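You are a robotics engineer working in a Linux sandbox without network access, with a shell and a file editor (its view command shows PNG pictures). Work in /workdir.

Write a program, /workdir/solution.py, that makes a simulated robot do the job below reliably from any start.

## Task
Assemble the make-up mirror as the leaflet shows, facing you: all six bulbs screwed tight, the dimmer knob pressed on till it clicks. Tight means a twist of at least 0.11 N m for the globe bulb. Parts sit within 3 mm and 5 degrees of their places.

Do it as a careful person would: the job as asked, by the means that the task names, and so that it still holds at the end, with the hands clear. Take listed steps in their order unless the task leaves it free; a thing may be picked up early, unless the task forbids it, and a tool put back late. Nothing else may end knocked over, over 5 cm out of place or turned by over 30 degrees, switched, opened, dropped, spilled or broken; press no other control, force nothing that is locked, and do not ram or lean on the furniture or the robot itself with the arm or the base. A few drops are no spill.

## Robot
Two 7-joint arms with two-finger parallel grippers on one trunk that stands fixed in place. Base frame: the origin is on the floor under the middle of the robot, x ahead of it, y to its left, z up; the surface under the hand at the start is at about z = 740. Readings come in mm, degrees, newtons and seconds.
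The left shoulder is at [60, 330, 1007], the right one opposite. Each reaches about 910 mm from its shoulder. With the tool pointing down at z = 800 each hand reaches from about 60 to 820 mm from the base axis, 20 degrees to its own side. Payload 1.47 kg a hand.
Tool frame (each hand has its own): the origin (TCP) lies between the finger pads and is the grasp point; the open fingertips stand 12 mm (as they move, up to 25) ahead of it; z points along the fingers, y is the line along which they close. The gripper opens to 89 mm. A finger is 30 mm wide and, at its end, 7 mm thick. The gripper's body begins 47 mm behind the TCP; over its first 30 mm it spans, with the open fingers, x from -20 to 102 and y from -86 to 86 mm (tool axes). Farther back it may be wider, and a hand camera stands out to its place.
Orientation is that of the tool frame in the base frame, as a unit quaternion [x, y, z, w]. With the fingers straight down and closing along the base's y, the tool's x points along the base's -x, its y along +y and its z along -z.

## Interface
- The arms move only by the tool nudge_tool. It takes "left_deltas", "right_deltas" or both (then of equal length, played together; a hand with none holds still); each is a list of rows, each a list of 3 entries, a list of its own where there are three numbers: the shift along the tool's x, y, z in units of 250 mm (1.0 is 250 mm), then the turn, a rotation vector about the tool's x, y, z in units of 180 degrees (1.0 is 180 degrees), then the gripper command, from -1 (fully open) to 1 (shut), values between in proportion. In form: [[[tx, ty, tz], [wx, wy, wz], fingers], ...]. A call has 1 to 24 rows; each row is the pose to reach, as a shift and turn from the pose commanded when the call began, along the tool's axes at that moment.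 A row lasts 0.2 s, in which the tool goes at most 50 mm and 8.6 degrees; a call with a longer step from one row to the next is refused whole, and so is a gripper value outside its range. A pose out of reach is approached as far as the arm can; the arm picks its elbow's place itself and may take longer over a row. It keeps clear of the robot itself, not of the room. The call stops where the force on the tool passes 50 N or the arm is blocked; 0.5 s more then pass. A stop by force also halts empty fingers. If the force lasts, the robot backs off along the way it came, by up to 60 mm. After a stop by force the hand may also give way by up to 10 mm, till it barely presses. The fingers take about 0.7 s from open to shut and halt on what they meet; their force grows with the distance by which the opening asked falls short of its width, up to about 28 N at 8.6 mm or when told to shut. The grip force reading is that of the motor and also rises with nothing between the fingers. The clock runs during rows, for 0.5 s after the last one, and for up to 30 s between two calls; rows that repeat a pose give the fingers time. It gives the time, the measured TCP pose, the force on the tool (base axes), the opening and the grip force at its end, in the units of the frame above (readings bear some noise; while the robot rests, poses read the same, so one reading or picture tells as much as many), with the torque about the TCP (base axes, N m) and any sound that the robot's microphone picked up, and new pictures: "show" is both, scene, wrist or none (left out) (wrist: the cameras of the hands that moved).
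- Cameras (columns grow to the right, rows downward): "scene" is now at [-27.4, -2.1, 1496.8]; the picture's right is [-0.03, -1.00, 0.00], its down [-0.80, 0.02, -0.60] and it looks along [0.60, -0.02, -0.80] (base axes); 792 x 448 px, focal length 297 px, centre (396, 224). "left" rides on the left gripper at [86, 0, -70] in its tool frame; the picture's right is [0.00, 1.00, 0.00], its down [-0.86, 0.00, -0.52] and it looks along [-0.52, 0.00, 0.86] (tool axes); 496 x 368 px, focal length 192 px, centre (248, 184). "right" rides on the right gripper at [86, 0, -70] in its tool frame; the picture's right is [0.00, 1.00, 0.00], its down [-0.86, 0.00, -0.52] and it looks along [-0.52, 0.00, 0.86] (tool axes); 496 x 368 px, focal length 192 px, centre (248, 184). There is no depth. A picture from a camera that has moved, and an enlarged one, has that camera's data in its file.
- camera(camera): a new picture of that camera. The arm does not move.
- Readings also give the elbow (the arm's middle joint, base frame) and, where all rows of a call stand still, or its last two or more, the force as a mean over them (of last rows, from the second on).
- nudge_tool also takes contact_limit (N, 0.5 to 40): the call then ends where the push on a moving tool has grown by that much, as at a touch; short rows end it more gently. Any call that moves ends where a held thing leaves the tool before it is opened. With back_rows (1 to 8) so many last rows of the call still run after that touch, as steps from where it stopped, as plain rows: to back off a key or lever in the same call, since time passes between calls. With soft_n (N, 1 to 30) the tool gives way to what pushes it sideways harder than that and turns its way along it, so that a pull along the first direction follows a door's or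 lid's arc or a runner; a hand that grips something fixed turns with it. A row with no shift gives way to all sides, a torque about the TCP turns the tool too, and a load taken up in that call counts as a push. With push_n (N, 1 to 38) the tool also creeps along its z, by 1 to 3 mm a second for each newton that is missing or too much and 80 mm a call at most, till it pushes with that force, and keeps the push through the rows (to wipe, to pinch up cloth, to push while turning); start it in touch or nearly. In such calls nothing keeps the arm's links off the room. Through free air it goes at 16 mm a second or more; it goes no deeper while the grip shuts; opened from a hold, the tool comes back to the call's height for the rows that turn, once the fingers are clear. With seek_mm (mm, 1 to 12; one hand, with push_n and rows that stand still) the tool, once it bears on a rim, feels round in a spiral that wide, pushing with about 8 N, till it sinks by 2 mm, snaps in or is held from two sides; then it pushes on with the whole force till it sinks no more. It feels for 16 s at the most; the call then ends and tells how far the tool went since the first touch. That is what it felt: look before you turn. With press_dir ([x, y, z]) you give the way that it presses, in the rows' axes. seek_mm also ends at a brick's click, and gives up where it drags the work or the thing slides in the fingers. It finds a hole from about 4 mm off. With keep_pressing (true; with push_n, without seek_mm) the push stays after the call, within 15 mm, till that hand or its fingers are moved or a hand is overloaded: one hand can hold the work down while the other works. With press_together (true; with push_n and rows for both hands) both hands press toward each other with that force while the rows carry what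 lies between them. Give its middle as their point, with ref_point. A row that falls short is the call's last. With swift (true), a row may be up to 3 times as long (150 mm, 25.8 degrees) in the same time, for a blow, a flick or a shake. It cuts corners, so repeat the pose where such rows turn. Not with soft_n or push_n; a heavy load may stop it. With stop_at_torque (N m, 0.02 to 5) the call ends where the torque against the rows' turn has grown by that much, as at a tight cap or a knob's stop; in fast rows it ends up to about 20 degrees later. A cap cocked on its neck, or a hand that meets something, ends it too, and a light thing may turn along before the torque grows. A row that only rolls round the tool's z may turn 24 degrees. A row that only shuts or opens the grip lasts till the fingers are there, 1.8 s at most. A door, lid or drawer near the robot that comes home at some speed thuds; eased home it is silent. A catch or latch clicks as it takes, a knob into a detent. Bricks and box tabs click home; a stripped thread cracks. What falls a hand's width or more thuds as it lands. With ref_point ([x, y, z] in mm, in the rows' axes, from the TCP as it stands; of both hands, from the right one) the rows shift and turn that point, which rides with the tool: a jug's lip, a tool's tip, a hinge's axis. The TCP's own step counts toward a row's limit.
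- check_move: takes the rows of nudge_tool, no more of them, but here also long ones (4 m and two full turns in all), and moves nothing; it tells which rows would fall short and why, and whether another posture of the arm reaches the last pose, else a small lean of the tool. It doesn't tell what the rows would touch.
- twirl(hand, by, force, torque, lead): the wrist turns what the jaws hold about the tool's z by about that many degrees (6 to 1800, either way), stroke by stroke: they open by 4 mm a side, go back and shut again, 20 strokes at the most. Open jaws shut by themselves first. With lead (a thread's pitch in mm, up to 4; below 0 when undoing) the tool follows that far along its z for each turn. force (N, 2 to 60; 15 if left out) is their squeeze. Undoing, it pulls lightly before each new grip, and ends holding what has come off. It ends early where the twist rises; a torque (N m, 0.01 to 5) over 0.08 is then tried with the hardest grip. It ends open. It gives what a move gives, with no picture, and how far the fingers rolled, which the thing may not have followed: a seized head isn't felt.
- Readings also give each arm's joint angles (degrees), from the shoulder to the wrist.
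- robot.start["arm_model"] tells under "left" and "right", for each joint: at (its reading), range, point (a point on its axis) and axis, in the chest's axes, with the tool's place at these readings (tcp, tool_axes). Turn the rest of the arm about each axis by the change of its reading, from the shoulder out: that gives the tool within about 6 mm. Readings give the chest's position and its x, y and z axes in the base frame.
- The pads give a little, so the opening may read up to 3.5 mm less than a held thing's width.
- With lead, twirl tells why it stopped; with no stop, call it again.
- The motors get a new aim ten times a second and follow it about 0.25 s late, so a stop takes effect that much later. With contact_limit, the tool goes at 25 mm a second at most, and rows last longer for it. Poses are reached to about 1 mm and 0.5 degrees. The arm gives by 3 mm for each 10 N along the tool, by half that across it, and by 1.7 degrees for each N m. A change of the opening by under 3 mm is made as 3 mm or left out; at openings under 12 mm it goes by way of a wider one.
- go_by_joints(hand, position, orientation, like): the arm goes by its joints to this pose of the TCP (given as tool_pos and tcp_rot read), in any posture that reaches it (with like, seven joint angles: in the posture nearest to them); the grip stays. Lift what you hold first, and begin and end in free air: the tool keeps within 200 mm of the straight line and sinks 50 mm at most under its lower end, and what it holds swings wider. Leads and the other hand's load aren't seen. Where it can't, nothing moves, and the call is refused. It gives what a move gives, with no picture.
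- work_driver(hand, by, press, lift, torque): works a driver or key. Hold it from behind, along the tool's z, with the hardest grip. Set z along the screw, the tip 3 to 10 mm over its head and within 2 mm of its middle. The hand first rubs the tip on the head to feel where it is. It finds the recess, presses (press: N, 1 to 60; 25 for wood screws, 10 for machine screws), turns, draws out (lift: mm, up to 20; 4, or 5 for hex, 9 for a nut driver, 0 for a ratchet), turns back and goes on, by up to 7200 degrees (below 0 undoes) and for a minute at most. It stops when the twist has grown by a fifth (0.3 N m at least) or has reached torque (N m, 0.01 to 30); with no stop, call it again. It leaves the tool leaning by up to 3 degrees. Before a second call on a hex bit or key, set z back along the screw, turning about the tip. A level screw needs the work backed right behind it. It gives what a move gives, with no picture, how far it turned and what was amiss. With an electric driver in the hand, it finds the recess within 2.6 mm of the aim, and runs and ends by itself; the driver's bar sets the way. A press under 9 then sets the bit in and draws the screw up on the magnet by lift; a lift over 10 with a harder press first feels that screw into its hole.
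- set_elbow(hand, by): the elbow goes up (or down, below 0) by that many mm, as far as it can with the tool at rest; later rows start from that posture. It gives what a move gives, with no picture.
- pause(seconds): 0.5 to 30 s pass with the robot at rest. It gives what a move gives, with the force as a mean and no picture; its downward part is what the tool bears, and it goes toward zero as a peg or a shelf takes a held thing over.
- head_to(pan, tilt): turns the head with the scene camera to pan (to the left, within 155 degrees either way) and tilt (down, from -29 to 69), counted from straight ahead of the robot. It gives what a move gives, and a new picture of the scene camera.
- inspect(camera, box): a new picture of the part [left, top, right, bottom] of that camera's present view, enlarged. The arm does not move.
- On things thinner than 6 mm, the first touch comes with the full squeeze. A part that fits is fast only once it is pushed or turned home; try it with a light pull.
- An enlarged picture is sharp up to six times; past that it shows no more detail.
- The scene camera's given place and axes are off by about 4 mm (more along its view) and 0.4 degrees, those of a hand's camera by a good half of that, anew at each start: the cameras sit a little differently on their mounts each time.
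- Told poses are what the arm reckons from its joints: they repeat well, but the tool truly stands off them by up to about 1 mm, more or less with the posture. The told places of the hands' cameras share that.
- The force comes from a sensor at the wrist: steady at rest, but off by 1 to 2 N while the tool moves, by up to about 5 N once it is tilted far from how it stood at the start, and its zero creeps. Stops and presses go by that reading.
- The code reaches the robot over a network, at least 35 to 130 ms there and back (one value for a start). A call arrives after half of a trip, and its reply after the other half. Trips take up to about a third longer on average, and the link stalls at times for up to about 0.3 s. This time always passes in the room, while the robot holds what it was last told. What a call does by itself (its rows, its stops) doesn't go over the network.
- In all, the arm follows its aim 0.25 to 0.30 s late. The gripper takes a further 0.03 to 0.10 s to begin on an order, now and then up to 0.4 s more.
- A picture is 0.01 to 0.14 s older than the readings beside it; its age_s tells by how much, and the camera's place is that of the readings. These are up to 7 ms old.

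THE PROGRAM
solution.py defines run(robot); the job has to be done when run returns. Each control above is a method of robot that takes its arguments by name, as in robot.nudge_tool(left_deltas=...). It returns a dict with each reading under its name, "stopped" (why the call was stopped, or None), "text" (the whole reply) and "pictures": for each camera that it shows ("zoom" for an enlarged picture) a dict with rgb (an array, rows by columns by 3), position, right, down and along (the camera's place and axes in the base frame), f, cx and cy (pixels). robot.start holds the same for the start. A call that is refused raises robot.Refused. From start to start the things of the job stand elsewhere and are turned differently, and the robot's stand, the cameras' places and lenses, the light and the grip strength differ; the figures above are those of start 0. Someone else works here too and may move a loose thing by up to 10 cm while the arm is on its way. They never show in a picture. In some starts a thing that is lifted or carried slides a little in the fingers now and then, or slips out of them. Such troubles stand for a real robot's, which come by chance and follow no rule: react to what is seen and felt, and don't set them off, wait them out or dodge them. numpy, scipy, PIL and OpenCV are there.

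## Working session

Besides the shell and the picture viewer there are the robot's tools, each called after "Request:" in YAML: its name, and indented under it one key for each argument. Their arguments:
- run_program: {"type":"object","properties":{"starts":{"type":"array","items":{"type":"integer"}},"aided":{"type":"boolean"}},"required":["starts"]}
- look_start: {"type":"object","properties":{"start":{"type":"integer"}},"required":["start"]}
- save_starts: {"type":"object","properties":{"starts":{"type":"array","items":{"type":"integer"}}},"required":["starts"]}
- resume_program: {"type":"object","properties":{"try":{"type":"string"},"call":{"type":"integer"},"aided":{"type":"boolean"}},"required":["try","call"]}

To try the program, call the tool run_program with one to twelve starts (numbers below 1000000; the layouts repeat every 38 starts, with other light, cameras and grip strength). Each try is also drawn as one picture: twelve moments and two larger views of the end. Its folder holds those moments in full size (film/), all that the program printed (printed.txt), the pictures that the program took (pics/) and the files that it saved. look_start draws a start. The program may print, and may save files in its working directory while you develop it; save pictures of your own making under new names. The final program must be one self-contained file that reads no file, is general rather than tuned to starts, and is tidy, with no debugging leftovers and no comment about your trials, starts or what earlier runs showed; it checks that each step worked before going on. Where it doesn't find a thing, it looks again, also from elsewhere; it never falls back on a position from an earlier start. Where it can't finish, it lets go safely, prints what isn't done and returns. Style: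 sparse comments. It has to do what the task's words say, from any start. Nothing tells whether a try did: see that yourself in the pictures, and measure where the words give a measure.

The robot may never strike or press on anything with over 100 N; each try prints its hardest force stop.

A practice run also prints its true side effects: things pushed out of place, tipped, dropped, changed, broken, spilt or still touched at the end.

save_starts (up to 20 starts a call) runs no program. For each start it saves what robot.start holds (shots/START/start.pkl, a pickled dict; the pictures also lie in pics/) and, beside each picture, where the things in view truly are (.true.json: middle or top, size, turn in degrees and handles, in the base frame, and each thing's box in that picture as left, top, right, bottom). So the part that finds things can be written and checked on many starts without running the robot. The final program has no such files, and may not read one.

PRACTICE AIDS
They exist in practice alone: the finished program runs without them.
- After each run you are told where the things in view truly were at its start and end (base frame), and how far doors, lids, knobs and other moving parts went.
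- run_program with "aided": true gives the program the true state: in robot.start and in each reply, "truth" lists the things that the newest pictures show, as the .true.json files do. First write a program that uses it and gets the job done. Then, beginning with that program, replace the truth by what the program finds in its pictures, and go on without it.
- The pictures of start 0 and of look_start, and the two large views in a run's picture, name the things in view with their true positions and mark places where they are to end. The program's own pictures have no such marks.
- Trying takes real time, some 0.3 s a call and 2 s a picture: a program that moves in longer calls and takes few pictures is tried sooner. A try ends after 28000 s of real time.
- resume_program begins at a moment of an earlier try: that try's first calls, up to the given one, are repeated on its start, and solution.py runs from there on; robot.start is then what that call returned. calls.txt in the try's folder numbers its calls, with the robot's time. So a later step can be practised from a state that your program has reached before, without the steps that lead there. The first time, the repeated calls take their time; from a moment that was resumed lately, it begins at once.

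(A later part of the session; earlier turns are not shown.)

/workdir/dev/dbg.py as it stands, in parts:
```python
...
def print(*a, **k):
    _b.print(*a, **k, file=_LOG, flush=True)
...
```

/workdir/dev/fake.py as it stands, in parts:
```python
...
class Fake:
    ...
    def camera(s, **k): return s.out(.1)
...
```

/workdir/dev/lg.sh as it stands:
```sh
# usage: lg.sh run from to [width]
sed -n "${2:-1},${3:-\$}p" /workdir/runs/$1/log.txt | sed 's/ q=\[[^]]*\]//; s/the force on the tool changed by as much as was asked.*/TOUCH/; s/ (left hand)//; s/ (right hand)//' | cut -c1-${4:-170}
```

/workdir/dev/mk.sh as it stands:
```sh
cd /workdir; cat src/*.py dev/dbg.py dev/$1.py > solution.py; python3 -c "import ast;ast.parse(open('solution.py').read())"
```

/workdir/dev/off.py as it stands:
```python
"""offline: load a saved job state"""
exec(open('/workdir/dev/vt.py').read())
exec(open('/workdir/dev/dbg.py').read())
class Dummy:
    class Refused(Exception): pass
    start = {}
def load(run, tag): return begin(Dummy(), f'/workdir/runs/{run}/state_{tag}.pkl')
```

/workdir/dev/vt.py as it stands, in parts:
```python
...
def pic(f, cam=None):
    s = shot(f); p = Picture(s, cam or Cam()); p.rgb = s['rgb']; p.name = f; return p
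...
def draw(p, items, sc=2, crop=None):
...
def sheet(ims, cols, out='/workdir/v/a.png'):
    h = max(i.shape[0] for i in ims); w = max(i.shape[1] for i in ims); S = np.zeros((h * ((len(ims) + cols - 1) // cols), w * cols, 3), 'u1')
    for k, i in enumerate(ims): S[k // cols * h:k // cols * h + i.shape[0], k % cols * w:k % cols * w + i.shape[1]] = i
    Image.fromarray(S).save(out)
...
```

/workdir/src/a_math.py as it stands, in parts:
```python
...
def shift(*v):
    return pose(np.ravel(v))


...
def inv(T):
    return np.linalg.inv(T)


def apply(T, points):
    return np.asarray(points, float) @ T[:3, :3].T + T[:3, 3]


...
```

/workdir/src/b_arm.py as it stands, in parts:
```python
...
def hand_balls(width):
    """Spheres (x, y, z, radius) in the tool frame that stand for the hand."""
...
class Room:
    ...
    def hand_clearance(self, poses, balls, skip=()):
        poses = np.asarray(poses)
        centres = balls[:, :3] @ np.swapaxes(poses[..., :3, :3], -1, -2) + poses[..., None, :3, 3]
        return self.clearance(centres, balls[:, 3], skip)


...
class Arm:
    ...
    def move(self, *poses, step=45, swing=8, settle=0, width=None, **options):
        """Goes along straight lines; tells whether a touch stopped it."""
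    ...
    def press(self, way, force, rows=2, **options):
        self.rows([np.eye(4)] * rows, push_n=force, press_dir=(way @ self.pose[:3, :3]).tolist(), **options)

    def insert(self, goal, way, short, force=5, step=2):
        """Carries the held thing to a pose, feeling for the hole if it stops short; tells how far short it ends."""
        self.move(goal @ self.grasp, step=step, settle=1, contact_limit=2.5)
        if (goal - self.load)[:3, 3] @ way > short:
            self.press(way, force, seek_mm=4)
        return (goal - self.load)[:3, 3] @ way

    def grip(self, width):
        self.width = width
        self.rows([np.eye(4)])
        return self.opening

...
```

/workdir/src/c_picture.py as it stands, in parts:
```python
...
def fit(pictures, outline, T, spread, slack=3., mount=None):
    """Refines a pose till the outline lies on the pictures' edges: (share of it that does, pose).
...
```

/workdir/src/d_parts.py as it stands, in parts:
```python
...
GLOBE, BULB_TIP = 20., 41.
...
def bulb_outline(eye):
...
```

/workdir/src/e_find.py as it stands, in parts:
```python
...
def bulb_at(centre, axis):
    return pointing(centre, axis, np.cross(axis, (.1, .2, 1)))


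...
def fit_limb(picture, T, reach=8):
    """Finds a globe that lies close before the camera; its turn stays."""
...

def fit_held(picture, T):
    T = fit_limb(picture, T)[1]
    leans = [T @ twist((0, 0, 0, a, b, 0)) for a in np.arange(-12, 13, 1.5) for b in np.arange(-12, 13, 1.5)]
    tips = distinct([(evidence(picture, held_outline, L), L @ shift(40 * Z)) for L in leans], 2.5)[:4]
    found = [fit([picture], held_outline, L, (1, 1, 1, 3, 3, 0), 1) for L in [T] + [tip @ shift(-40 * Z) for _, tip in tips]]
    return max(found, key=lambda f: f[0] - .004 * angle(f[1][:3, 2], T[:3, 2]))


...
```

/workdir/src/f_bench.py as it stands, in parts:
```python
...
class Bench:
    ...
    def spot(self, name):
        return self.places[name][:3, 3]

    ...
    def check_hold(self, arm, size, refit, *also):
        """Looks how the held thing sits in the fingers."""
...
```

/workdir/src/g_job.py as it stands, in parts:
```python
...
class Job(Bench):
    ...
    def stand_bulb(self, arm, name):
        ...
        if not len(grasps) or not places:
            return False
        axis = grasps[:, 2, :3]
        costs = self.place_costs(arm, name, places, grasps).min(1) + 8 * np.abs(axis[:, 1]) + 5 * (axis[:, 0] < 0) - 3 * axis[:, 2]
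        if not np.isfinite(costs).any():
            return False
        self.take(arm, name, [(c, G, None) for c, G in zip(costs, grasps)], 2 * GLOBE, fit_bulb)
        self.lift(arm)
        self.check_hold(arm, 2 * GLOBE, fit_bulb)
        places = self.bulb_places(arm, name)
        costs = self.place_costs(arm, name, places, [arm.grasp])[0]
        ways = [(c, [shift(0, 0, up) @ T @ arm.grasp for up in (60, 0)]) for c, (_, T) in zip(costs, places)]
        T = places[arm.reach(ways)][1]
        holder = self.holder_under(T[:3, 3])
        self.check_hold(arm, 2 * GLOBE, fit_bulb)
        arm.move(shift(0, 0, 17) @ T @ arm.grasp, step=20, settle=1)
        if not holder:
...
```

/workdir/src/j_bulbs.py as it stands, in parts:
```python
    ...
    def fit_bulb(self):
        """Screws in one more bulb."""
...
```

```bash
cd /workdir; sh dev/lg.sh 026_start0 1 200 200
```

```text
{'knob', 'dish', 'foot', 'frame'} ['leaflet', 'rest', 'board 15', 'holder 16', 'holder 17', 'holder 18', 'board 19', 'holder 20', 'holder 21', 'holder 22', 'bulb 26', 'bulb 27', 'foot', 'bulb 28', 'bu
>> stand_bulb left bulb 25
>> take left bulb 25
#206 t=337.0 go_b L  p=[570.7 401.8 955.6] F=[-0.1 -0.2 0.2] T=[0.00 -0.04 0.01] op=49.6 
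#207 t=338.6 go_b L  p=[516.4 366.1 849.1] F=[-0.1 -0.2 0.1] T=[0.00 -0.01 0.02] op=49.6 
#208 t=339.7 nudg2 L  p=[517.5 366.2 847.9] F=[-0.1 -0.2 0.2] T=[0.00 -0.02 0.02] op=49.6 
#210 t=340.8 nudg1 L  p=[514.4 355.7 811.1] F=[-0.3 -0.6 0.3] T=[0.06 -0.04 0.02] op=49.6 
#211 t=343.0 nudg8 L contact_limit=5 p=[515.0 348.2 780.6] F=[-0.4 -0.1 0.3] T=[-0.01 -0.05 0.03] op=49.6 
#212 t=344.6 nudg1 L  p=[514.9 348.4 780.5] F=[-0.3 -0.1 0.5] T=[-0.02 -0.03 0.02] op=38.9 
   grasp [0.8 0.3 14.5] axis [0.82 0.00 0.57] tool [-0.01 -0.25 -0.97]
#213 t=346.1 nudg4 L  p=[515.1 348.0 835.7] F=[-0.7 -0.3 0.3] T=[0.04 -0.11 0.04] op=38.9 
>> check_hold left
   grasp [0.9 0.6 14.3] axis [0.82 -0.01 0.57]
    bulb 25 at [513.1 334.1 819.4] err [-0.9 0.1 0.4] yaw 178.0/-66.0 tilt 69.7/69 (#214)
#215 t=348.4 go_b L  p=[528.4 377.3 902.0] F=[-0.5 -0.5 0.1] T=[0.04 -0.07 0.03] op=38.9 
#216 t=351.3 go_b L  p=[480.1 277.0 858.1] F=[-0.5 -1.0 0.4] T=[0.08 -0.02 0.07] op=38.9 
>> check_hold left
   grasp [0.9 0.6 14.3] axis [0.82 -0.01 0.57]
    bulb 25 at [480.0 266.2 839.5] err [1.0 0.2 1.5] yaw 3.5/99.0 tilt 0.1/0 (#217)
#218 t=353.7 nudg4 L  p=[480.7 277.6 813.1] F=[-0.7 -1.0 0.5] T=[0.08 -0.04 0.09] op=38.9 
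#219 t=356.5 nudg10 L contact_limit=2.5 p=[481.0 276.2 797.9] F=[-0.5 -0.9 0.9] T=[0.08 -0.02 0.09] op=38.9 stopped in row 10: TOUCH
#220 t=358.3 nudg1 L  p=[481.0 275.4 797.7] F=[-0.4 -1.0 0.8] T=[0.09 -0.01 0.07] op=51.2 
#221 t=359.6 nudg3 L  p=[481.9 328.6 834.5] F=[-0.5 -1.2 0.7] T=[0.11 -0.01 0.06] op=51.2 
>> stand_bulb left bulb 24
>> take left bulb 24
#222 t=361.9 go_b L  p=[657.4 256.7 976.2] F=[0.3 -0.7 0.3] T=[0.04 0.04 0.04] op=51.2 
#223 t=363.2 go_b L  p=[581.3 221.6 848.6] F=[-0.3 -0.1 0.8] T=[-0.02 -0.06 0.01] op=51.2 
#225 t=364.4 nudg1 L  p=[582.1 230.7 810.3] F=[-0.2 -0.1 0.4] T=[-0.01 -0.04 0.01] op=51.2 
#226 t=366.7 nudg8 L contact_limit=5 p=[584.8 238.3 779.9] F=[-0.2 0.0 0.4] T=[-0.03 -0.03 0.01] op=51.2 
#227 t=367.7 nudg1 L  p=[585.0 237.9 780.6] F=[0.4 1.3 2.3] T=[0.03 -0.03 0.01] op=40.3 
   grasp [-0.0 -0.2 15.1] axis [-0.96 -0.20 0.20] tool [0.07 0.25 -0.97]
#228 t=369.2 nudg4 L  p=[584.8 238.0 834.6] F=[-0.1 -0.2 -0.2] T=[0.02 -0.03 0.01] op=40.3 
>> check_hold left
   grasp [0.3 0.3 14.7] axis [-0.96 -0.20 0.20]
    bulb 24 at [575.6 244.8 819.1] err [0.6 -0.2 -0.9] yaw 70.7/121.0 tilt 78.1/78 (#229)
#230 t=371.7 go_b L  p=[643.8 252.5 1018.9] F=[0.0 -0.9 0.6] T=[0.10 0.03 0.04] op=40.3 
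#231 t=374.6 go_b L  p=[600.7 285.1 852.0] F=[-0.6 -1.4 0.3] T=[0.00 0.01 0.11] op=40.3 
>> check_hold left
   grasp [0.0 0.5 14.7] axis [-0.96 -0.20 0.20]
    bulb 24 at [600.3 271.2 839.4] err [-0.7 -0.8 2.4] yaw -26.5/66.0 tilt 0.1/0 (#232)
#233 t=376.2 nudg4 L  p=[600.5 284.8 807.2] F=[-0.4 -1.0 0.7] T=[0.05 0.02 0.08] op=40.3 
#234 t=378.8 nudg10 L contact_limit=2.5 p=[600.5 284.8 793.1] F=[-1.0 -1.6 1.3] T=[0.00 0.02 0.15] op=40.3 stopped in row 10: TOUCH
#235 t=379.8 nudg1 L  p=[600.5 284.8 793.0] F=[-0.6 -1.3 0.8] T=[0.05 0.01 0.11] op=50.4 
#236 t=381.1 nudg3 L  p=[597.8 348.3 806.7] F=[-0.6 -1.4 0.7] T=[0.05 0.01 0.11] op=50.4 
>> look_round left
#237 t=383.6 go_b L  p=[549.5 307.3 943.5] F=[-0.5 -0.6 0.4] T=[0.06 -0.04 0.05] op=50.4 
#238 t=385.2 go_b L  p=[368.1 276.6 905.2] F=[-0.9 0.1 0.3] T=[-0.02 -0.12 0.08] op=50.4 
    bulb 25 at [480.5 265.6 778.1] err [-0.5 -0.4 0.1] yaw 3.4/99.0 tilt 0.0/0 (#240)
    bulb 26 at [349.5 246.8 756.4] err [-2.5 -0.2 0.4] yaw -98.2/23.0 tilt 68.9/69 (#240)
>> stand_bulb left bulb 26
>> take left bulb 26
#241 t=389.6 go_b L  p=[483.8 37.9 890.9] F=[-0.1 -0.8 0.5] T=[0.07 0.00 0.04] op=50.4 
#242 t=392.3 go_b L  p=[318.3 254.5 841.7] F=[0.5 -0.5 0.5] T=[0.04 0.06 0.03] op=50.4 
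#244 t=393.3 nudg1 L  p=[330.1 251.4 803.5] F=[0.3 -0.6 0.4] T=[0.05 0.03 0.03] op=50.4 
#245 t=396.0 nudg8 L contact_limit=5 p=[338.3 250.1 771.8] F=[0.3 -0.7 0.3] T=[0.08 0.04 0.03] op=50.4 
#246 t=397.8 nudg1 L  p=[338.1 250.0 771.8] F=[0.2 -0.2 1.1] T=[0.02 0.03 0.01] op=39.2 
   grasp [0.0 0.0 13.5] axis [0.77 0.00 0.64] tool [0.26 -0.06 -0.96]
#247 t=399.2 nudg4 L  p=[338.5 250.0 826.6] F=[0.2 -0.1 0.2] T=[-0.01 0.02 0.00] op=39.2 
>> check_hold left
   grasp [1.3 -0.7 12.8] axis [0.81 0.04 0.59]
    bulb 26 at [352.3 247.5 811.8] err [-0.7 0.5 0.8] yaw -100.4/23.0 tilt 69.2/69 (#248)
#249 t=401.2 go_b L  p=[418.9 288.9 859.9] F=[0.7 -0.5 0.3] T=[0.02 0.09 0.05] op=39.2 
#250 t=402.8 go_b L  p=[478.2 297.1 894.1] F=[0.7 -0.7 0.2] T=[0.01 0.07 0.09] op=39.2 
#251 t=404.5 go_b L  p=[517.4 281.6 904.8] F=[0.8 -1.0 0.2] T=[0.02 0.06 0.14] op=39.2 
#252 t=405.9 go_b L  p=[531.4 265.5 857.4] F=[0.9 -1.1 0.5] T=[0.03 0.11 0.16] op=39.2 
>> check_hold left
   grasp [2.7 -0.6 11.7] axis [0.81 0.04 0.58]
    bulb 26 at [538.6 267.8 838.7] err [-2.4 -0.2 0.7] yaw 123.1/-145.0 tilt 0.3/2 (#253)
#254 t=407.5 nudg4 L  p=[532.4 265.9 813.7] F=[0.9 -1.0 0.3] T=[0.02 0.10 0.14] op=39.2 
#255 t=409.1 nudg10 L contact_limit=2.5 p=[532.6 266.2 808.9] F=[0.5 -0.8 0.5] T=[0.02 0.11 0.13] op=39.2 stopped in row 5: TOUCH
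#256 t=411.9 nudg2 L push_n=5 seek_mm=4 p=[531.4 267.2 803.0] F=[0.6 -0.8 1.2] T=[0.03 0.12 0.12] op=39.2 the left tool went since the first touch: [-1.0, 0.7, -5.1] | stopped in row 2: it sank and be
!! stand_bulb: a bulb does not go into its holder
ion.py", line 2067, in steps
    for n in names: getattr(job, n)(); save(job, n)
                    ~~~~~~~~~~~~~~~^^
  File "solution.py", line 2083, in <lambda>
    job.stand_all = lambda: job.stand_bulbs(job.lying)
                            ~~~~~~~~~~~~~~~^^^^^^^^^^^
  File "solution.py", line 1428, in stand_bulbs
    waiting = set() if self.stand_bulb(arm, name) else waiting | {name}
                       ~~~~~~~~~~~~~~~^^^^^^^^^^^
  File "solution.py", line 2022, in g
    try: r = f(self, *a, **k)
             ~^^^^^^^^^^^^^^^
  File "solution.py", line 1485, in stand_bulb
    raise Trouble('a bulb does not go into its holder')
<run_path>.Trouble: a bulb does not go into its holder

== saved failed at call 256
```

View /workdir/runs/026_start0/film.png

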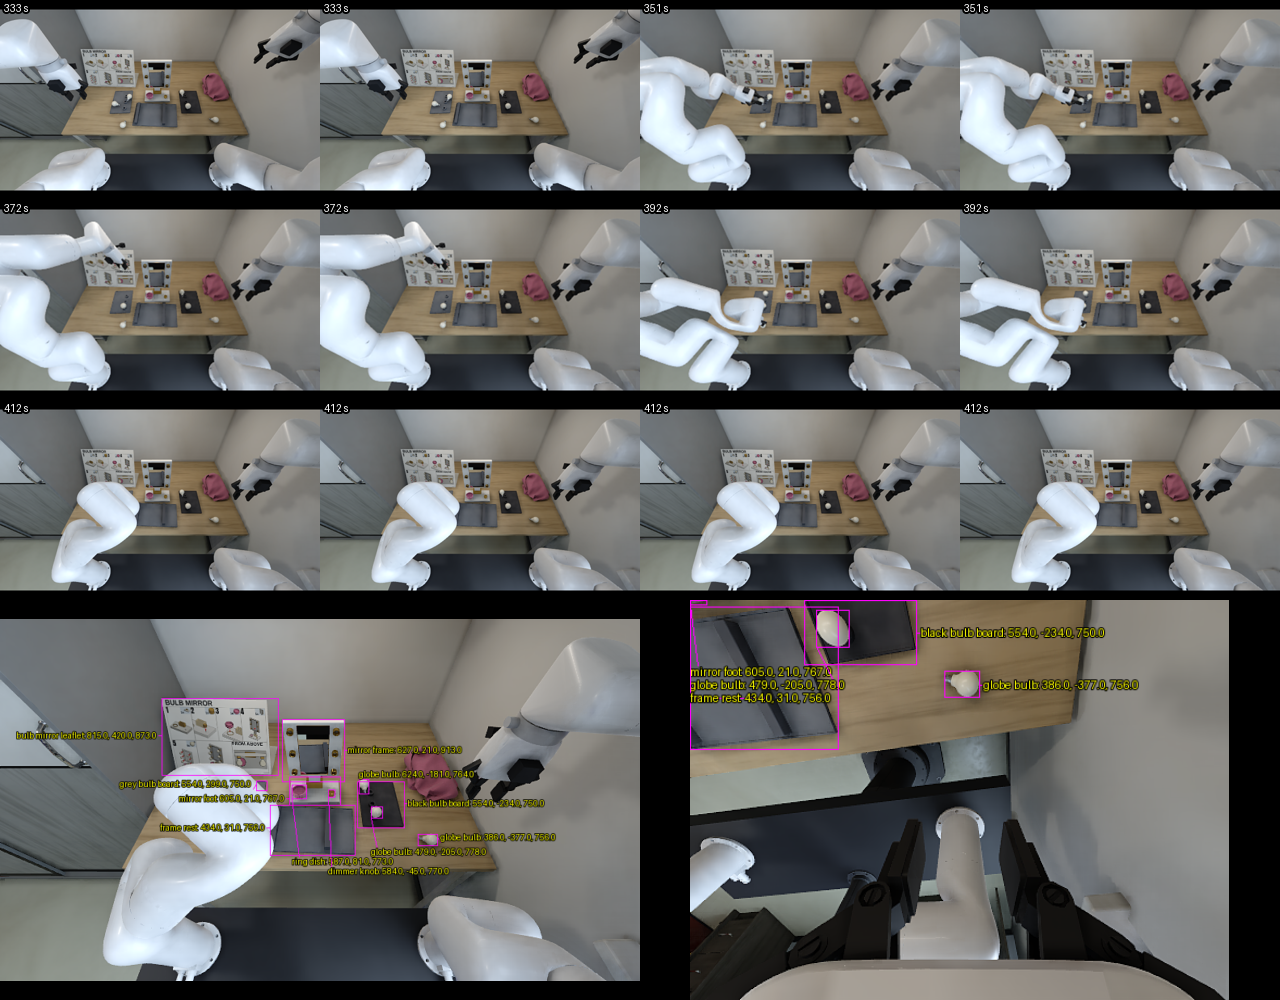

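```bash
cd /workdir; grep "#256" runs/026_start0/log.txt; ls runs/026_start0/pics | head -50; cat > dev/u1.py <<'EOF'
exec(open('/workdir/dev/off.py').read())
job = load('026_start0', 'failed'); arm = job.left
print(arm.pose, arm.grasp, arm.load, arm.width, arm.opening)
for n in job.places: print(n, job.spot(n))
for n in job.room.things:
    g = job.room.hand_clearance(arm.pose, hand_balls(40), set(job.room.things) - {n}); g2 = job.room.hand_clearance(arm.pose, hand_balls(51), set(job.room.things) - {n})
    if g < 30: print(n, g, g2)
EOF
python3 dev/u1.py
```

```text
#256 t=411.9 nudg2 L push_n=5 seek_mm=4 p=[531.4 267.2 803.0] F=[0.6 -0.8 1.2] T=[0.03 0.12 0.12] op=39.2 q=[-104 -41 132 153 29 -35 -144] the left tool went since the first touch: [-1.0, 0.7, -5.1] | stopped in row 2 (left hand): it sank and bears again, or is held from two sides; the commanded pose is now the measured one
248_zoom.json
248_zoom.png
253_zoom.json
253_zoom.png
257_zoom.json
257_zoom.png
264_zoom.json
264_zoom.png
269_zoom.json
269_zoom.png
273_zoom.json
273_zoom.png
280_zoom.json
280_zoom.png
281_zoom.json
281_zoom.png
285_zoom.json
285_zoom.png
290_zoom.json
290_zoom.png
298_zoom.json
298_zoom.png
302_scene.json
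302_scene.png
[[ -0.56  -0.35   0.75 530.94]
 [ -0.23   0.94   0.26 267.67]
 [ -0.8   -0.03  -0.61 803.97]
 [  0.     0.     0.     1.  ]] [[ 0.1   0.97 -0.21  2.73]
 [-0.58  0.22  0.79 -7.47]
 [ 0.81  0.04  0.58 -8.99]
 [ 0.    0.    0.    1.  ]] [[ -0.55   0.84  -0.03 538.42]
 [  0.84   0.55   0.   269.52]
 [  0.02  -0.02  -1.   794.76]
 [  0.     0.     0.     1.  ]] 0 39.2
leaflet [723.1  423.39 740.  ]
rest [435.65  66.89 781.01]
board 15 [ 554.05 -233.6   747.68]
holder 16 [ 479.11 -203.46  760.7 ]
holder 17 [ 539.11 -203.57  760.68]
holder 18 [ 599.11 -203.69  760.67]
board 19 [554.05 298.9  747.79]
holder 20 [480.47 265.58 760.8 ]
holder 21 [540.41 268.26 760.8 ]
holder 22 [600.35 270.94 760.79]
bulb 27 [ 381.68 -386.79  760.  ]
foot [605.46  20.51 739.68]
bulb 28 [ 478.88 -203.91  790.43]
bulb 23 [ 634.31 -179.74  768.43]
knob [584.69 -40.49 775.39]
dish [585.58  81.52 784.5 ]
frame [634.79  20.78 944.24]
bulb 25 [480.47 265.58 788.8 ]
bulb 24 [600.35 270.94 788.79]
table 19.85162353515625 19.85162353515625
rest 27.006786346435547 27.006786346435547
board 19 19.277069091796875 19.277069091796875
holder 21 19.783012771606444 22.83361473083496
bulb 25 9.241480255126952 10.819887542724608
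bulb 24 21.45575942993164 23.19095458984375
```

```bash
cd /workdir; cat > dev/u2.py <<'EOF'
exec(open('/workdir/dev/off.py').read())
job = load('026_start0', 'failed'); arm = job.left
ims = []
for n, g, ax in ((253, (.8,.3,14.5), (.82,0,.57)), (257, (.8,.3,14.5), (.82,0,.57)), (269, (0,-.2,15.1), (-.96,-.2,.2)), (273, (0,-.2,15.1), (-.96,-.2,.2)), (290, (0,0,13.5), (.77,0,.64)), (298, (0,0,13.5), (.77,0,.64))):
    p = pic(f'/workdir/runs/026_start0/pics/{n}_zoom.png', arm.camera); P = p.told @ inv(arm.camera.offset)
    B = P @ bulb_at(np.array(g, float), np.array(ax, float))
    s1, T1 = fit_bulb(p, B); s2, T2 = fit_limb(p, B); s3, T3 = fit([p], bulb_outline, T2, (.1, .1, .1, 6, 6, 0), 2.5)
    print(n, *[f"{s:.2f} {(inv(P) @ T)[:3, 3]} {(inv(P) @ T)[:3, 2]} tip {apply(inv(P) @ T, 41 * Z)}|" for s, T in ((s1, T1), (s3, T3))], f'{s2:.2f}')
    ims.append(draw(p, [(bulb_outline, T3)], 1))
sheet(ims, 3)
EOF
python3 dev/u2.py
```

```text
253 0.58 [ 1.9   0.08 13.69] [ 0.81 -0.    0.58] tip [35.26 -0.12 37.52]| 0.53 [ 0.83  0.23 15.21] [ 0.81 -0.01  0.59] tip [34.01 -0.17 39.29]| 0.77
257 0.27 [ 1.71 -0.38 14.58] [0.83 0.01 0.56] tip [35.66  0.1  37.56]| 0.18 [ 0.68  0.2  15.35] [ 0.87 -0.01  0.5 ] tip [36.27 -0.26 35.71]| 0.71
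269 0.50 [ 1.11  0.13 15.11] [-0.96 -0.2   0.2 ] tip [-38.22  -8.07  23.3 ]| 0.53 [ 1.02  0.19 15.24] [-0.96 -0.2   0.2 ] tip [-38.31  -8.01  23.42]| 0.90
273 0.47 [-0.16  0.23 16.74] [-0.96 -0.2   0.2 ] tip [-39.49  -7.96  24.93]| 0.42 [ 0.69  0.18 15.52] [-0.96 -0.2   0.2 ] tip [-38.63  -8.01  23.71]| 0.94
290 0.37 [ 1.22 -0.25 13.55] [0.75 0.   0.66] tip [31.87 -0.14 40.78]| 0.43 [ 0.94  0.26 14.56] [ 0.79 -0.01  0.61] tip [33.3  -0.1  39.73]| 0.71
298 0.35 [ 2.98 -0.32 11.8 ] [0.81 0.01 0.59] tip [36.01 -0.01 36.1 ]| 0.14 [ 0.86  0.22 14.67] [ 0.79 -0.01  0.62] tip [33.14 -0.36 39.95]| 0.79
```

View /workdir/v/a.png

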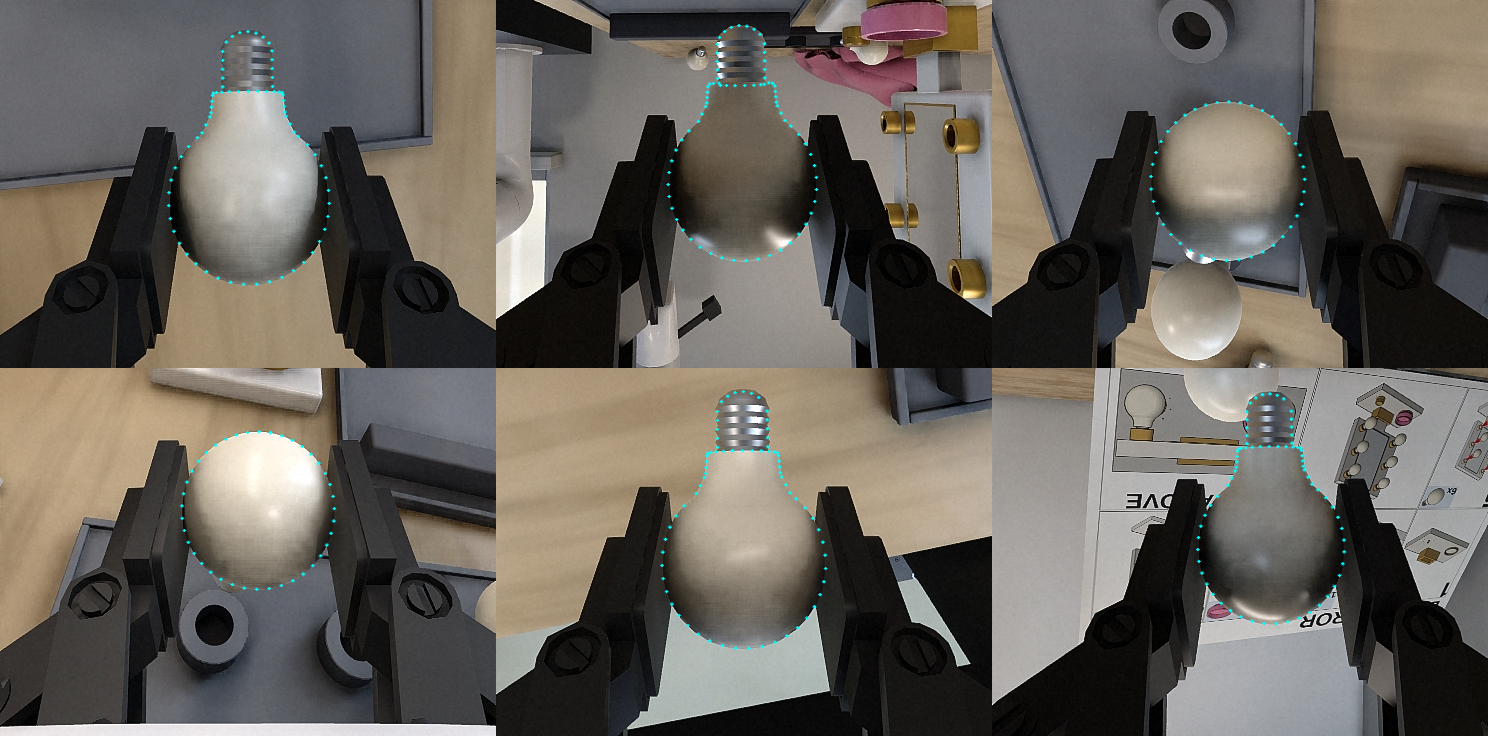

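```bash
cd /workdir; cat > dev/ed.py <<'EOF'
def sub(f, a, b, n=1):
    f = f if '/' in f else __import__('glob').glob(f'/workdir/src/{f}_*.py')[0]
    s = open(f).read(); assert s.count(a) >= 1, (f, a[:60]); assert n != 1 or s.count(a) == 1, (f, a[:60], s.count(a)); open(f, 'w').write(s.replace(a, b))
def span(f, a, b, new):
    f = f if '/' in f else __import__('glob').glob(f'/workdir/src/{f}_*.py')[0]
    s = open(f).read(); assert s.count(a) == 1, (a, s.count(a)); i = s.index(a); j = s.index(b, i) if b else len(s); open(f, 'w').write(s[:i] + new + s[j:])
EOF
python3 - <<'EOF'
exec(open('/workdir/dev/ed.py').read())
sub('e', "def fit_held(picture, T):\n", '''def fit_carried(picture, T):
    """Finds a bulb that is held from the side."""
    share, T = fit_limb(picture, T)
    return share, fit([picture], lambda eye: bulb_outline(eye) * (np.arange(12) < 9), T, (.2, .2, .2, 6, 6, 0), 2.5)[1]


def fit_held(picture, T):
    """Finds a bulb that is held end on."""
''')
sub('g', "self.check_hold(arm, 2 * GLOBE, fit_bulb)", "self.check_hold(arm, 2 * GLOBE, fit_carried)", 2)
span('b', "        self.move(goal @ self.grasp, step=step, settle=1, contact_limit=2.5)", "    def grip(", '''        def left():
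            return (goal - self.load)[:3, 3] @ way

        self.move(goal @ self.grasp, step=step, settle=1, contact_limit=2.5)
        if left() > short:
            self.press(way, force, seek_mm=4)
            if left() > 2:
                self.move(shift(way * left()) @ self.pose, step=step, settle=1, contact_limit=2.5)
        return left()

''')
EOF
cat >> dev/u2.py <<'EOF'
for n, g, ax in ((253, (.8,.3,14.5), (.82,0,.57)), (257, (.8,.3,14.5), (.82,0,.57)), (269, (0,-.2,15.1), (-.96,-.2,.2)), (273, (0,-.2,15.1), (-.96,-.2,.2)), (290, (0,0,13.5), (.77,0,.64)), (298, (0,0,13.5), (.77,0,.64))):
    p = pic(f'/workdir/runs/026_start0/pics/{n}_zoom.png', arm.camera); P = p.told @ inv(arm.camera.offset)
    s, T = fit_carried(p, P @ bulb_at(np.array(g, float), np.array(ax, float))); print(f"{s:.2f} {(inv(P) @ T)[:3, 3]} {(inv(P) @ T)[:3, 2]} tip {apply(inv(P) @ T, 41 * Z)}")
EOF
python3 dev/u2.py | tail -6; sh dev/mk.sh e15
```

```text
0.77 [ 0.88  0.22 15.18] [ 0.81 -0.01  0.58] tip [34.16 -0.19 39.13]
0.71 [ 0.68  0.23 15.33] [ 0.83 -0.01  0.56] tip [34.69 -0.31 38.22]
0.90 [ 1.03  0.21 15.24] [-0.96 -0.2   0.2 ] tip [-38.3   -7.99  23.43]
0.94 [ 0.7   0.17 15.53] [-0.96 -0.2   0.2 ] tip [-38.63  -8.03  23.72]
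0.71 [ 0.98  0.24 14.54] [ 0.79 -0.01  0.61] tip [33.42 -0.08 39.61]
0.79 [ 0.9   0.25 14.68] [ 0.79 -0.    0.61] tip [33.26  0.06 39.86]
```

Request:
resume_program:
  try: "022_start0"
  call: 205
  aided: true

```text
start 0: the program ran to its end; ended at 380 s after 22 calls; force stops 0; side effects: none; picture: runs/027_start0/film.png
truly, at the start (base frame, mm): mirror foot middle [672.0, 16.0, 767.0], turned -113.0 degrees; mirror frame middle [435.0, 36.0, 789.0], turned -2.0 degrees; ring dish middle [582.0, 330.0, 761.0], turned -88.0 degrees; dimmer knob middle [565.0, -215.0, 757.0], turned -179.0 degrees; globe bulb middle [352.0, 247.0, 756.0], turned 23.0 degrees; globe bulb middle [514.0, 334.0, 764.0], turned -65.0 degrees; globe bulb middle [576.0, 245.0, 766.0], turned 118.0 degrees; globe bulb middle [625.0, -181.0, 764.0], turned 157.0 degrees; globe bulb middle [554.0, -101.0, 756.0], turned 68.0 degrees; globe bulb middle [386.0, -377.0, 756.0], turned 124.0 degrees; grey bulb board middle [554.0, 299.0, 750.0], turned -88.0 degrees; black bulb board middle [555.0, -235.0, 750.0], turned -90.0 degrees; frame rest middle [434.0, 32.0, 756.0], turned -92.0 degrees; bulb mirror leaflet middle [815.0, 420.0, 873.0], turned -92.0 degrees
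truly, at the end (base frame, mm): mirror foot middle [605.0, 21.0, 767.0], turned -90.0 degrees; mirror frame middle [627.0, 21.0, 913.0], turned -90.0 degrees; ring dish middle [587.0, 81.0, 773.0], turned -116.0 degrees; dimmer knob middle [584.0, -45.0, 770.0], turned -92.0 degrees; globe bulb middle [352.0, 247.0, 756.0], turned 23.0 degrees; globe bulb middle [537.0, 264.0, 778.0], turned -139.0 degrees; globe bulb middle [567.0, 240.0, 764.0], turned 137.0 degrees; globe bulb middle [624.0, -181.0, 764.0], turned 156.0 degrees; globe bulb middle [479.0, -205.0, 778.0], turned -31.0 degrees; globe bulb middle [386.0, -377.0, 756.0], turned 124.0 degrees; grey bulb board middle [546.0, 292.0, 750.0], turned -87.0 degrees; frame rest middle [434.0, 31.0, 756.0], turned -92.0 degrees; bulb mirror leaflet middle [815.0, 420.0, 873.0], turned -92.0 degrees; black bulb board middle [554.0, -234.0, 750.0], turned -90.0 degrees
FAILED uble(f'the {name.split()[0]} is not where it was')
<run_path>.Trouble: the bulb is not where it was
```

```bash
cd /workdir; sh dev/lg.sh 027_start0 2 40 260
```

```text
>> stand_bulb left bulb 25
>> take left bulb 25
#206 t=337.9 go_b L  p=[570.1 402.3 955.6] F=[-0.2 0.0 0.2] T=[-0.04 -0.04 0.01] op=49.6 
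#207 t=339.6 go_b L  p=[516.8 366.4 848.9] F=[-0.4 0.0 0.0] T=[-0.03 -0.07 0.03] op=49.6 
#208 t=340.6 nudg2 L  p=[516.7 365.8 848.2] F=[-0.3 -0.5 0.5] T=[0.04 -0.05 0.03] op=49.6 
#210 t=341.7 nudg1 L  p=[514.9 355.8 811.6] F=[-0.3 0.0 0.4] T=[-0.03 -0.04 0.02] op=49.6 
#211 t=343.9 nudg8 L contact_limit=5 p=[514.7 348.0 780.5] F=[-0.4 -0.1 0.6] T=[-0.01 -0.06 0.04] op=49.6 
#212 t=345.5 nudg1 L  p=[515.1 348.1 780.7] F=[0.1 -0.1 0.3] T=[-0.02 0.00 0.02] op=38.9 
   grasp [0.3 0.5 14.2] axis [0.80 -0.00 0.60] tool [-0.02 -0.26 -0.97]
#213 t=347.0 nudg4 L  p=[514.8 347.7 835.8] F=[-0.3 -0.4 -0.1] T=[0.01 -0.04 0.03] op=38.9 
>> check_hold left
   grasp [0.2 0.5 15.0] axis [0.81 0.00 0.59]
    bulb 25 at [512.7 334.1 818.5] err [-1.3 1.1 -0.5] yaw 177.5/-67.0 tilt 69.0/69 (#214)
#215 t=349.8 go_b L  p=[558.2 343.3 926.3] F=[0.4 -0.3 -0.1] T=[0.01 0.02 0.05] op=38.9 
#216 t=351.4 go_b L  p=[529.8 262.0 857.7] F=[0.8 -0.6 0.0] T=[0.01 0.06 0.12] op=38.9 
>> check_hold left
   grasp [-0.1 0.5 14.7] axis [0.80 0.01 0.60]
    bulb 25 at [539.8 268.7 839.4] err [0.8 1.7 1.4] yaw 123.3/-142.0 tilt 1.3/1 (#217)
#218 t=353.1 nudg4 L  p=[530.8 261.9 813.9] F=[0.8 -0.7 0.1] T=[0.00 0.07 0.11] op=38.9 
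#219 t=354.9 nudg10 L contact_limit=2.5 p=[530.7 262.2 807.9] F=[0.8 -0.8 -0.1] T=[0.03 0.03 0.13] op=38.9 stopped in row 5: TOUCH
#220 t=373.1 nudg2 L push_n=5 seek_mm=4 p=[531.2 260.9 796.4] F=[-0.2 2.3 4.2] T=[0.11 0.06 0.08] op=38.9 the left tool went since the first touch: [-0.1, -1.3, -1.4]
#221 t=374.6 nudg1 L  p=[531.2 260.8 796.4] F=[0.8 -0.7 0.1] T=[0.00 0.04 0.12] op=51.2 
#222 t=375.9 nudg3 L  p=[484.5 235.0 834.4] F=[0.7 -0.7 0.1] T=[0.02 0.04 0.11] op=51.2 
>> stand_bulb left bulb 24
>> take left bulb 24
#223 t=378.8 go_b L  p=[445.6 348.0 903.6] F=[-0.6 0.6 0.2] T=[-0.06 -0.10 -0.04] op=51.2 
#224 t=380.1 go_b L  p=[580.6 221.5 848.2] F=[0.2 -0.3 -0.3] T=[0.03 0.00 0.03] op=51.2 
!! take: the bulb is not where it was
!! stand_bulb: the bulb is not where it was
aiting = set() if self.stand_bulb(arm, name) else waiting | {name}
                       ~~~~~~~~~~~~~~~^^^^^^^^^^^
  File "solution.py", line 2034, in g
    try: r = f(self, *a, **k)
             ~^^^^^^^^^^^^^^^
  File "solution.py", line 1484, in stand_bulb
    self.take(arm, name, [(c, G, None) for c, G in zip(costs, grasps)], 2 * GLOBE, fit_bulb)
    ~~~~~~~~~^^^^^^^^^^^^^^^^^^^^^^^^^^^^^^^^^^^^^^^^^^^^^^^^^^^^^^^^^^^^^^^^^^^^^^^^^^^^^^^
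  File "solution.py", line 2034, in g
    try: r = f(self, *a, **k)
```

```bash
cd /workdir; grep -B8 -A8 "heard" runs/018_start0/log.txt | sed 's/ q=\[[^]]*\]//' | cut -c1-220; echo; sh dev/lg.sh 022_start0 1 400 200 | tail -24
```

```text
#92 t=137.5 nudg8 R push_n=5 p=[580.9 -50.9 801.8] F=[-1.7 -1.1 3.7] T=[0.02 0.07 0.01] op=26.0 
>> check_hold right
   grasp [-3.0 0.2 17.4] axis [-0.24 -0.00 -0.97]
    knob at [583.1 -44.2 776.7] err [-0.9 -0.2 -0.3] yaw -90.2/-92.0 tilt 0.1/0 (#93)
#94 t=139.9 nudg8 R push_n=10 p=[581.1 -51.2 795.2] F=[-0.8 -0.7 4.4] T=[0.05 0.03 0.02] op=26.0 
>> check_hold right
   grasp [-3.4 0.4 17.9] axis [-0.27 -0.00 -0.96]
    knob at [583.2 -44.1 769.8] err [-0.8 -0.1 -1.2] yaw -91.4/-92.0 tilt 1.3/2 (#95)
#96 t=142.4 nudg8 R push_n=20 p=[581.2 -51.8 793.5] F=[-10.5 -3.8 20.8] T=[0.09 0.13 0.06] op=26.0 heard: snap
>> check_hold right
   grasp [-3.7 0.5 17.4] axis [-0.26 -0.00 -0.96]
    knob at [583.4 -44.3 768.6] err [-0.6 0.7 -1.4] yaw -90.7/-92.0 tilt 0.8/1 (#97)
#98 t=144.8 nudg8 R push_n=30 p=[581.6 -50.8 789.9] F=[-12.5 -3.6 28.7] T=[0.16 0.19 0.11] op=26.0 
>> check_hold right
   grasp [-6.6 0.8 16.9] axis [-0.25 -0.01 -0.97]
    knob at [584.7 -40.4 766.4] err [0.7 4.6 -3.6] yaw -91.2/-92.0 tilt 0.4/1 (#99)
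#100 t=146.9 nudg1 R  p=[581.6 -51.1 789.8] F=[0.0 -0.1 0.0] T=[0.02 -0.01 0.01] op=37.2 

tongue [ 0.14  0.03 -0.49]
#191 t=310.2 nudg6 R  p=[630.7 -49.2 1080.9] F=[0.1 -0.2 -5.0] T=[-0.35 -0.01 0.04] op=19.9 
OFF (0, 0, 0)
#192 t=311.3 nudg2 R  p=[637.0 -40.7 1060.3] F=[0.0 0.0 -4.7] T=[-0.37 0.00 0.02] op=19.9 
#193 t=312.6 nudg3 R  p=[636.6 -41.4 1039.1] F=[-0.6 0.1 -4.9] T=[-0.34 -0.01 -0.07] op=19.9 
   1.00 [0.0 0.1 -0.0] [-0.09 0.00 -0.15] frame at [628.6 22.8 963.2] err [-0.4 -0.2 0.2] yaw -89.8/-90.0 tilt 90.0/90 (#194)
#195 t=315.1 nudg7 R  p=[590.6 -60.2 1017.8] F=[0.0 -0.5 -4.7] T=[-0.40 0.05 0.02] op=19.9 
#196 t=317.4 nudg8 R contact_limit=2 p=[590.3 -60.9 1009.2] F=[0.3 0.0 -4.7] T=[-0.38 0.03 0.05] op=19.9 
dip [-2.37  2.46 -4.2 ]
#197 t=319.1 nudg5 R  p=[585.1 -65.7 1009.0] F=[2.8 1.9 -5.4] T=[0.09 -0.49 -0.04] op=19.9 
slid [-0.77  1.4  -2.75]
#198 t=321.3 nudg8 R  p=[634.6 -44.3 1013.4] F=[1.8 1.1 -4.2] T=[-0.11 -0.46 -0.09] op=19.9 
right [ 1.27 -1.43 -7.39]
#199 t=324.6 nudg12 R contact_limit=5 p=[635.3 -43.0 989.8] F=[1.3 0.1 -3.0] T=[-0.15 -0.30 -0.02] op=19.9 stopped in row 12: TOUCH
tongue [  0.87  -0.73 -31.15]
#200 t=326.3 nudg5 R push_n=8 p=[635.4 -43.3 989.7] F=[0.5 -1.4 3.5] T=[-0.15 -0.16 -0.01] op=19.9 
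tongue [ 0.3  28.97 22.8 ]
#201 t=328.4 nudg1 R  p=[635.3 -43.4 989.8] F=[0.5 -0.1 -0.1] T=[0.00 0.02 0.09] op=44.8 
#202 t=329.8 nudg3 R  p=[634.9 -113.3 989.6] F=[0.1 -0.3 0.3] T=[-0.07 0.02 0.03] op=44.8 
   1.00 frame at [626.8 20.7 913.2] err [-0.2 -0.3 0.2] yaw -89.9/-90.0 tilt 90.1/90 (#203)
[ -0.19  29.35 204.55] [0.1  0.05 0.06]
#204 t=332.8 go_b R  p=[409.4 -435.6 1213.7] F=[0.2 0.2 0.3] T=[-0.05 0.04 -0.02] op=44.8 
#205 t=334.1 go_b R  p=[315.7 -366.0 1101.9] F=[0.4 0.2 0.2] T=[-0.03 0.06 0.02] op=44.8 
== saved framed at call 205
```

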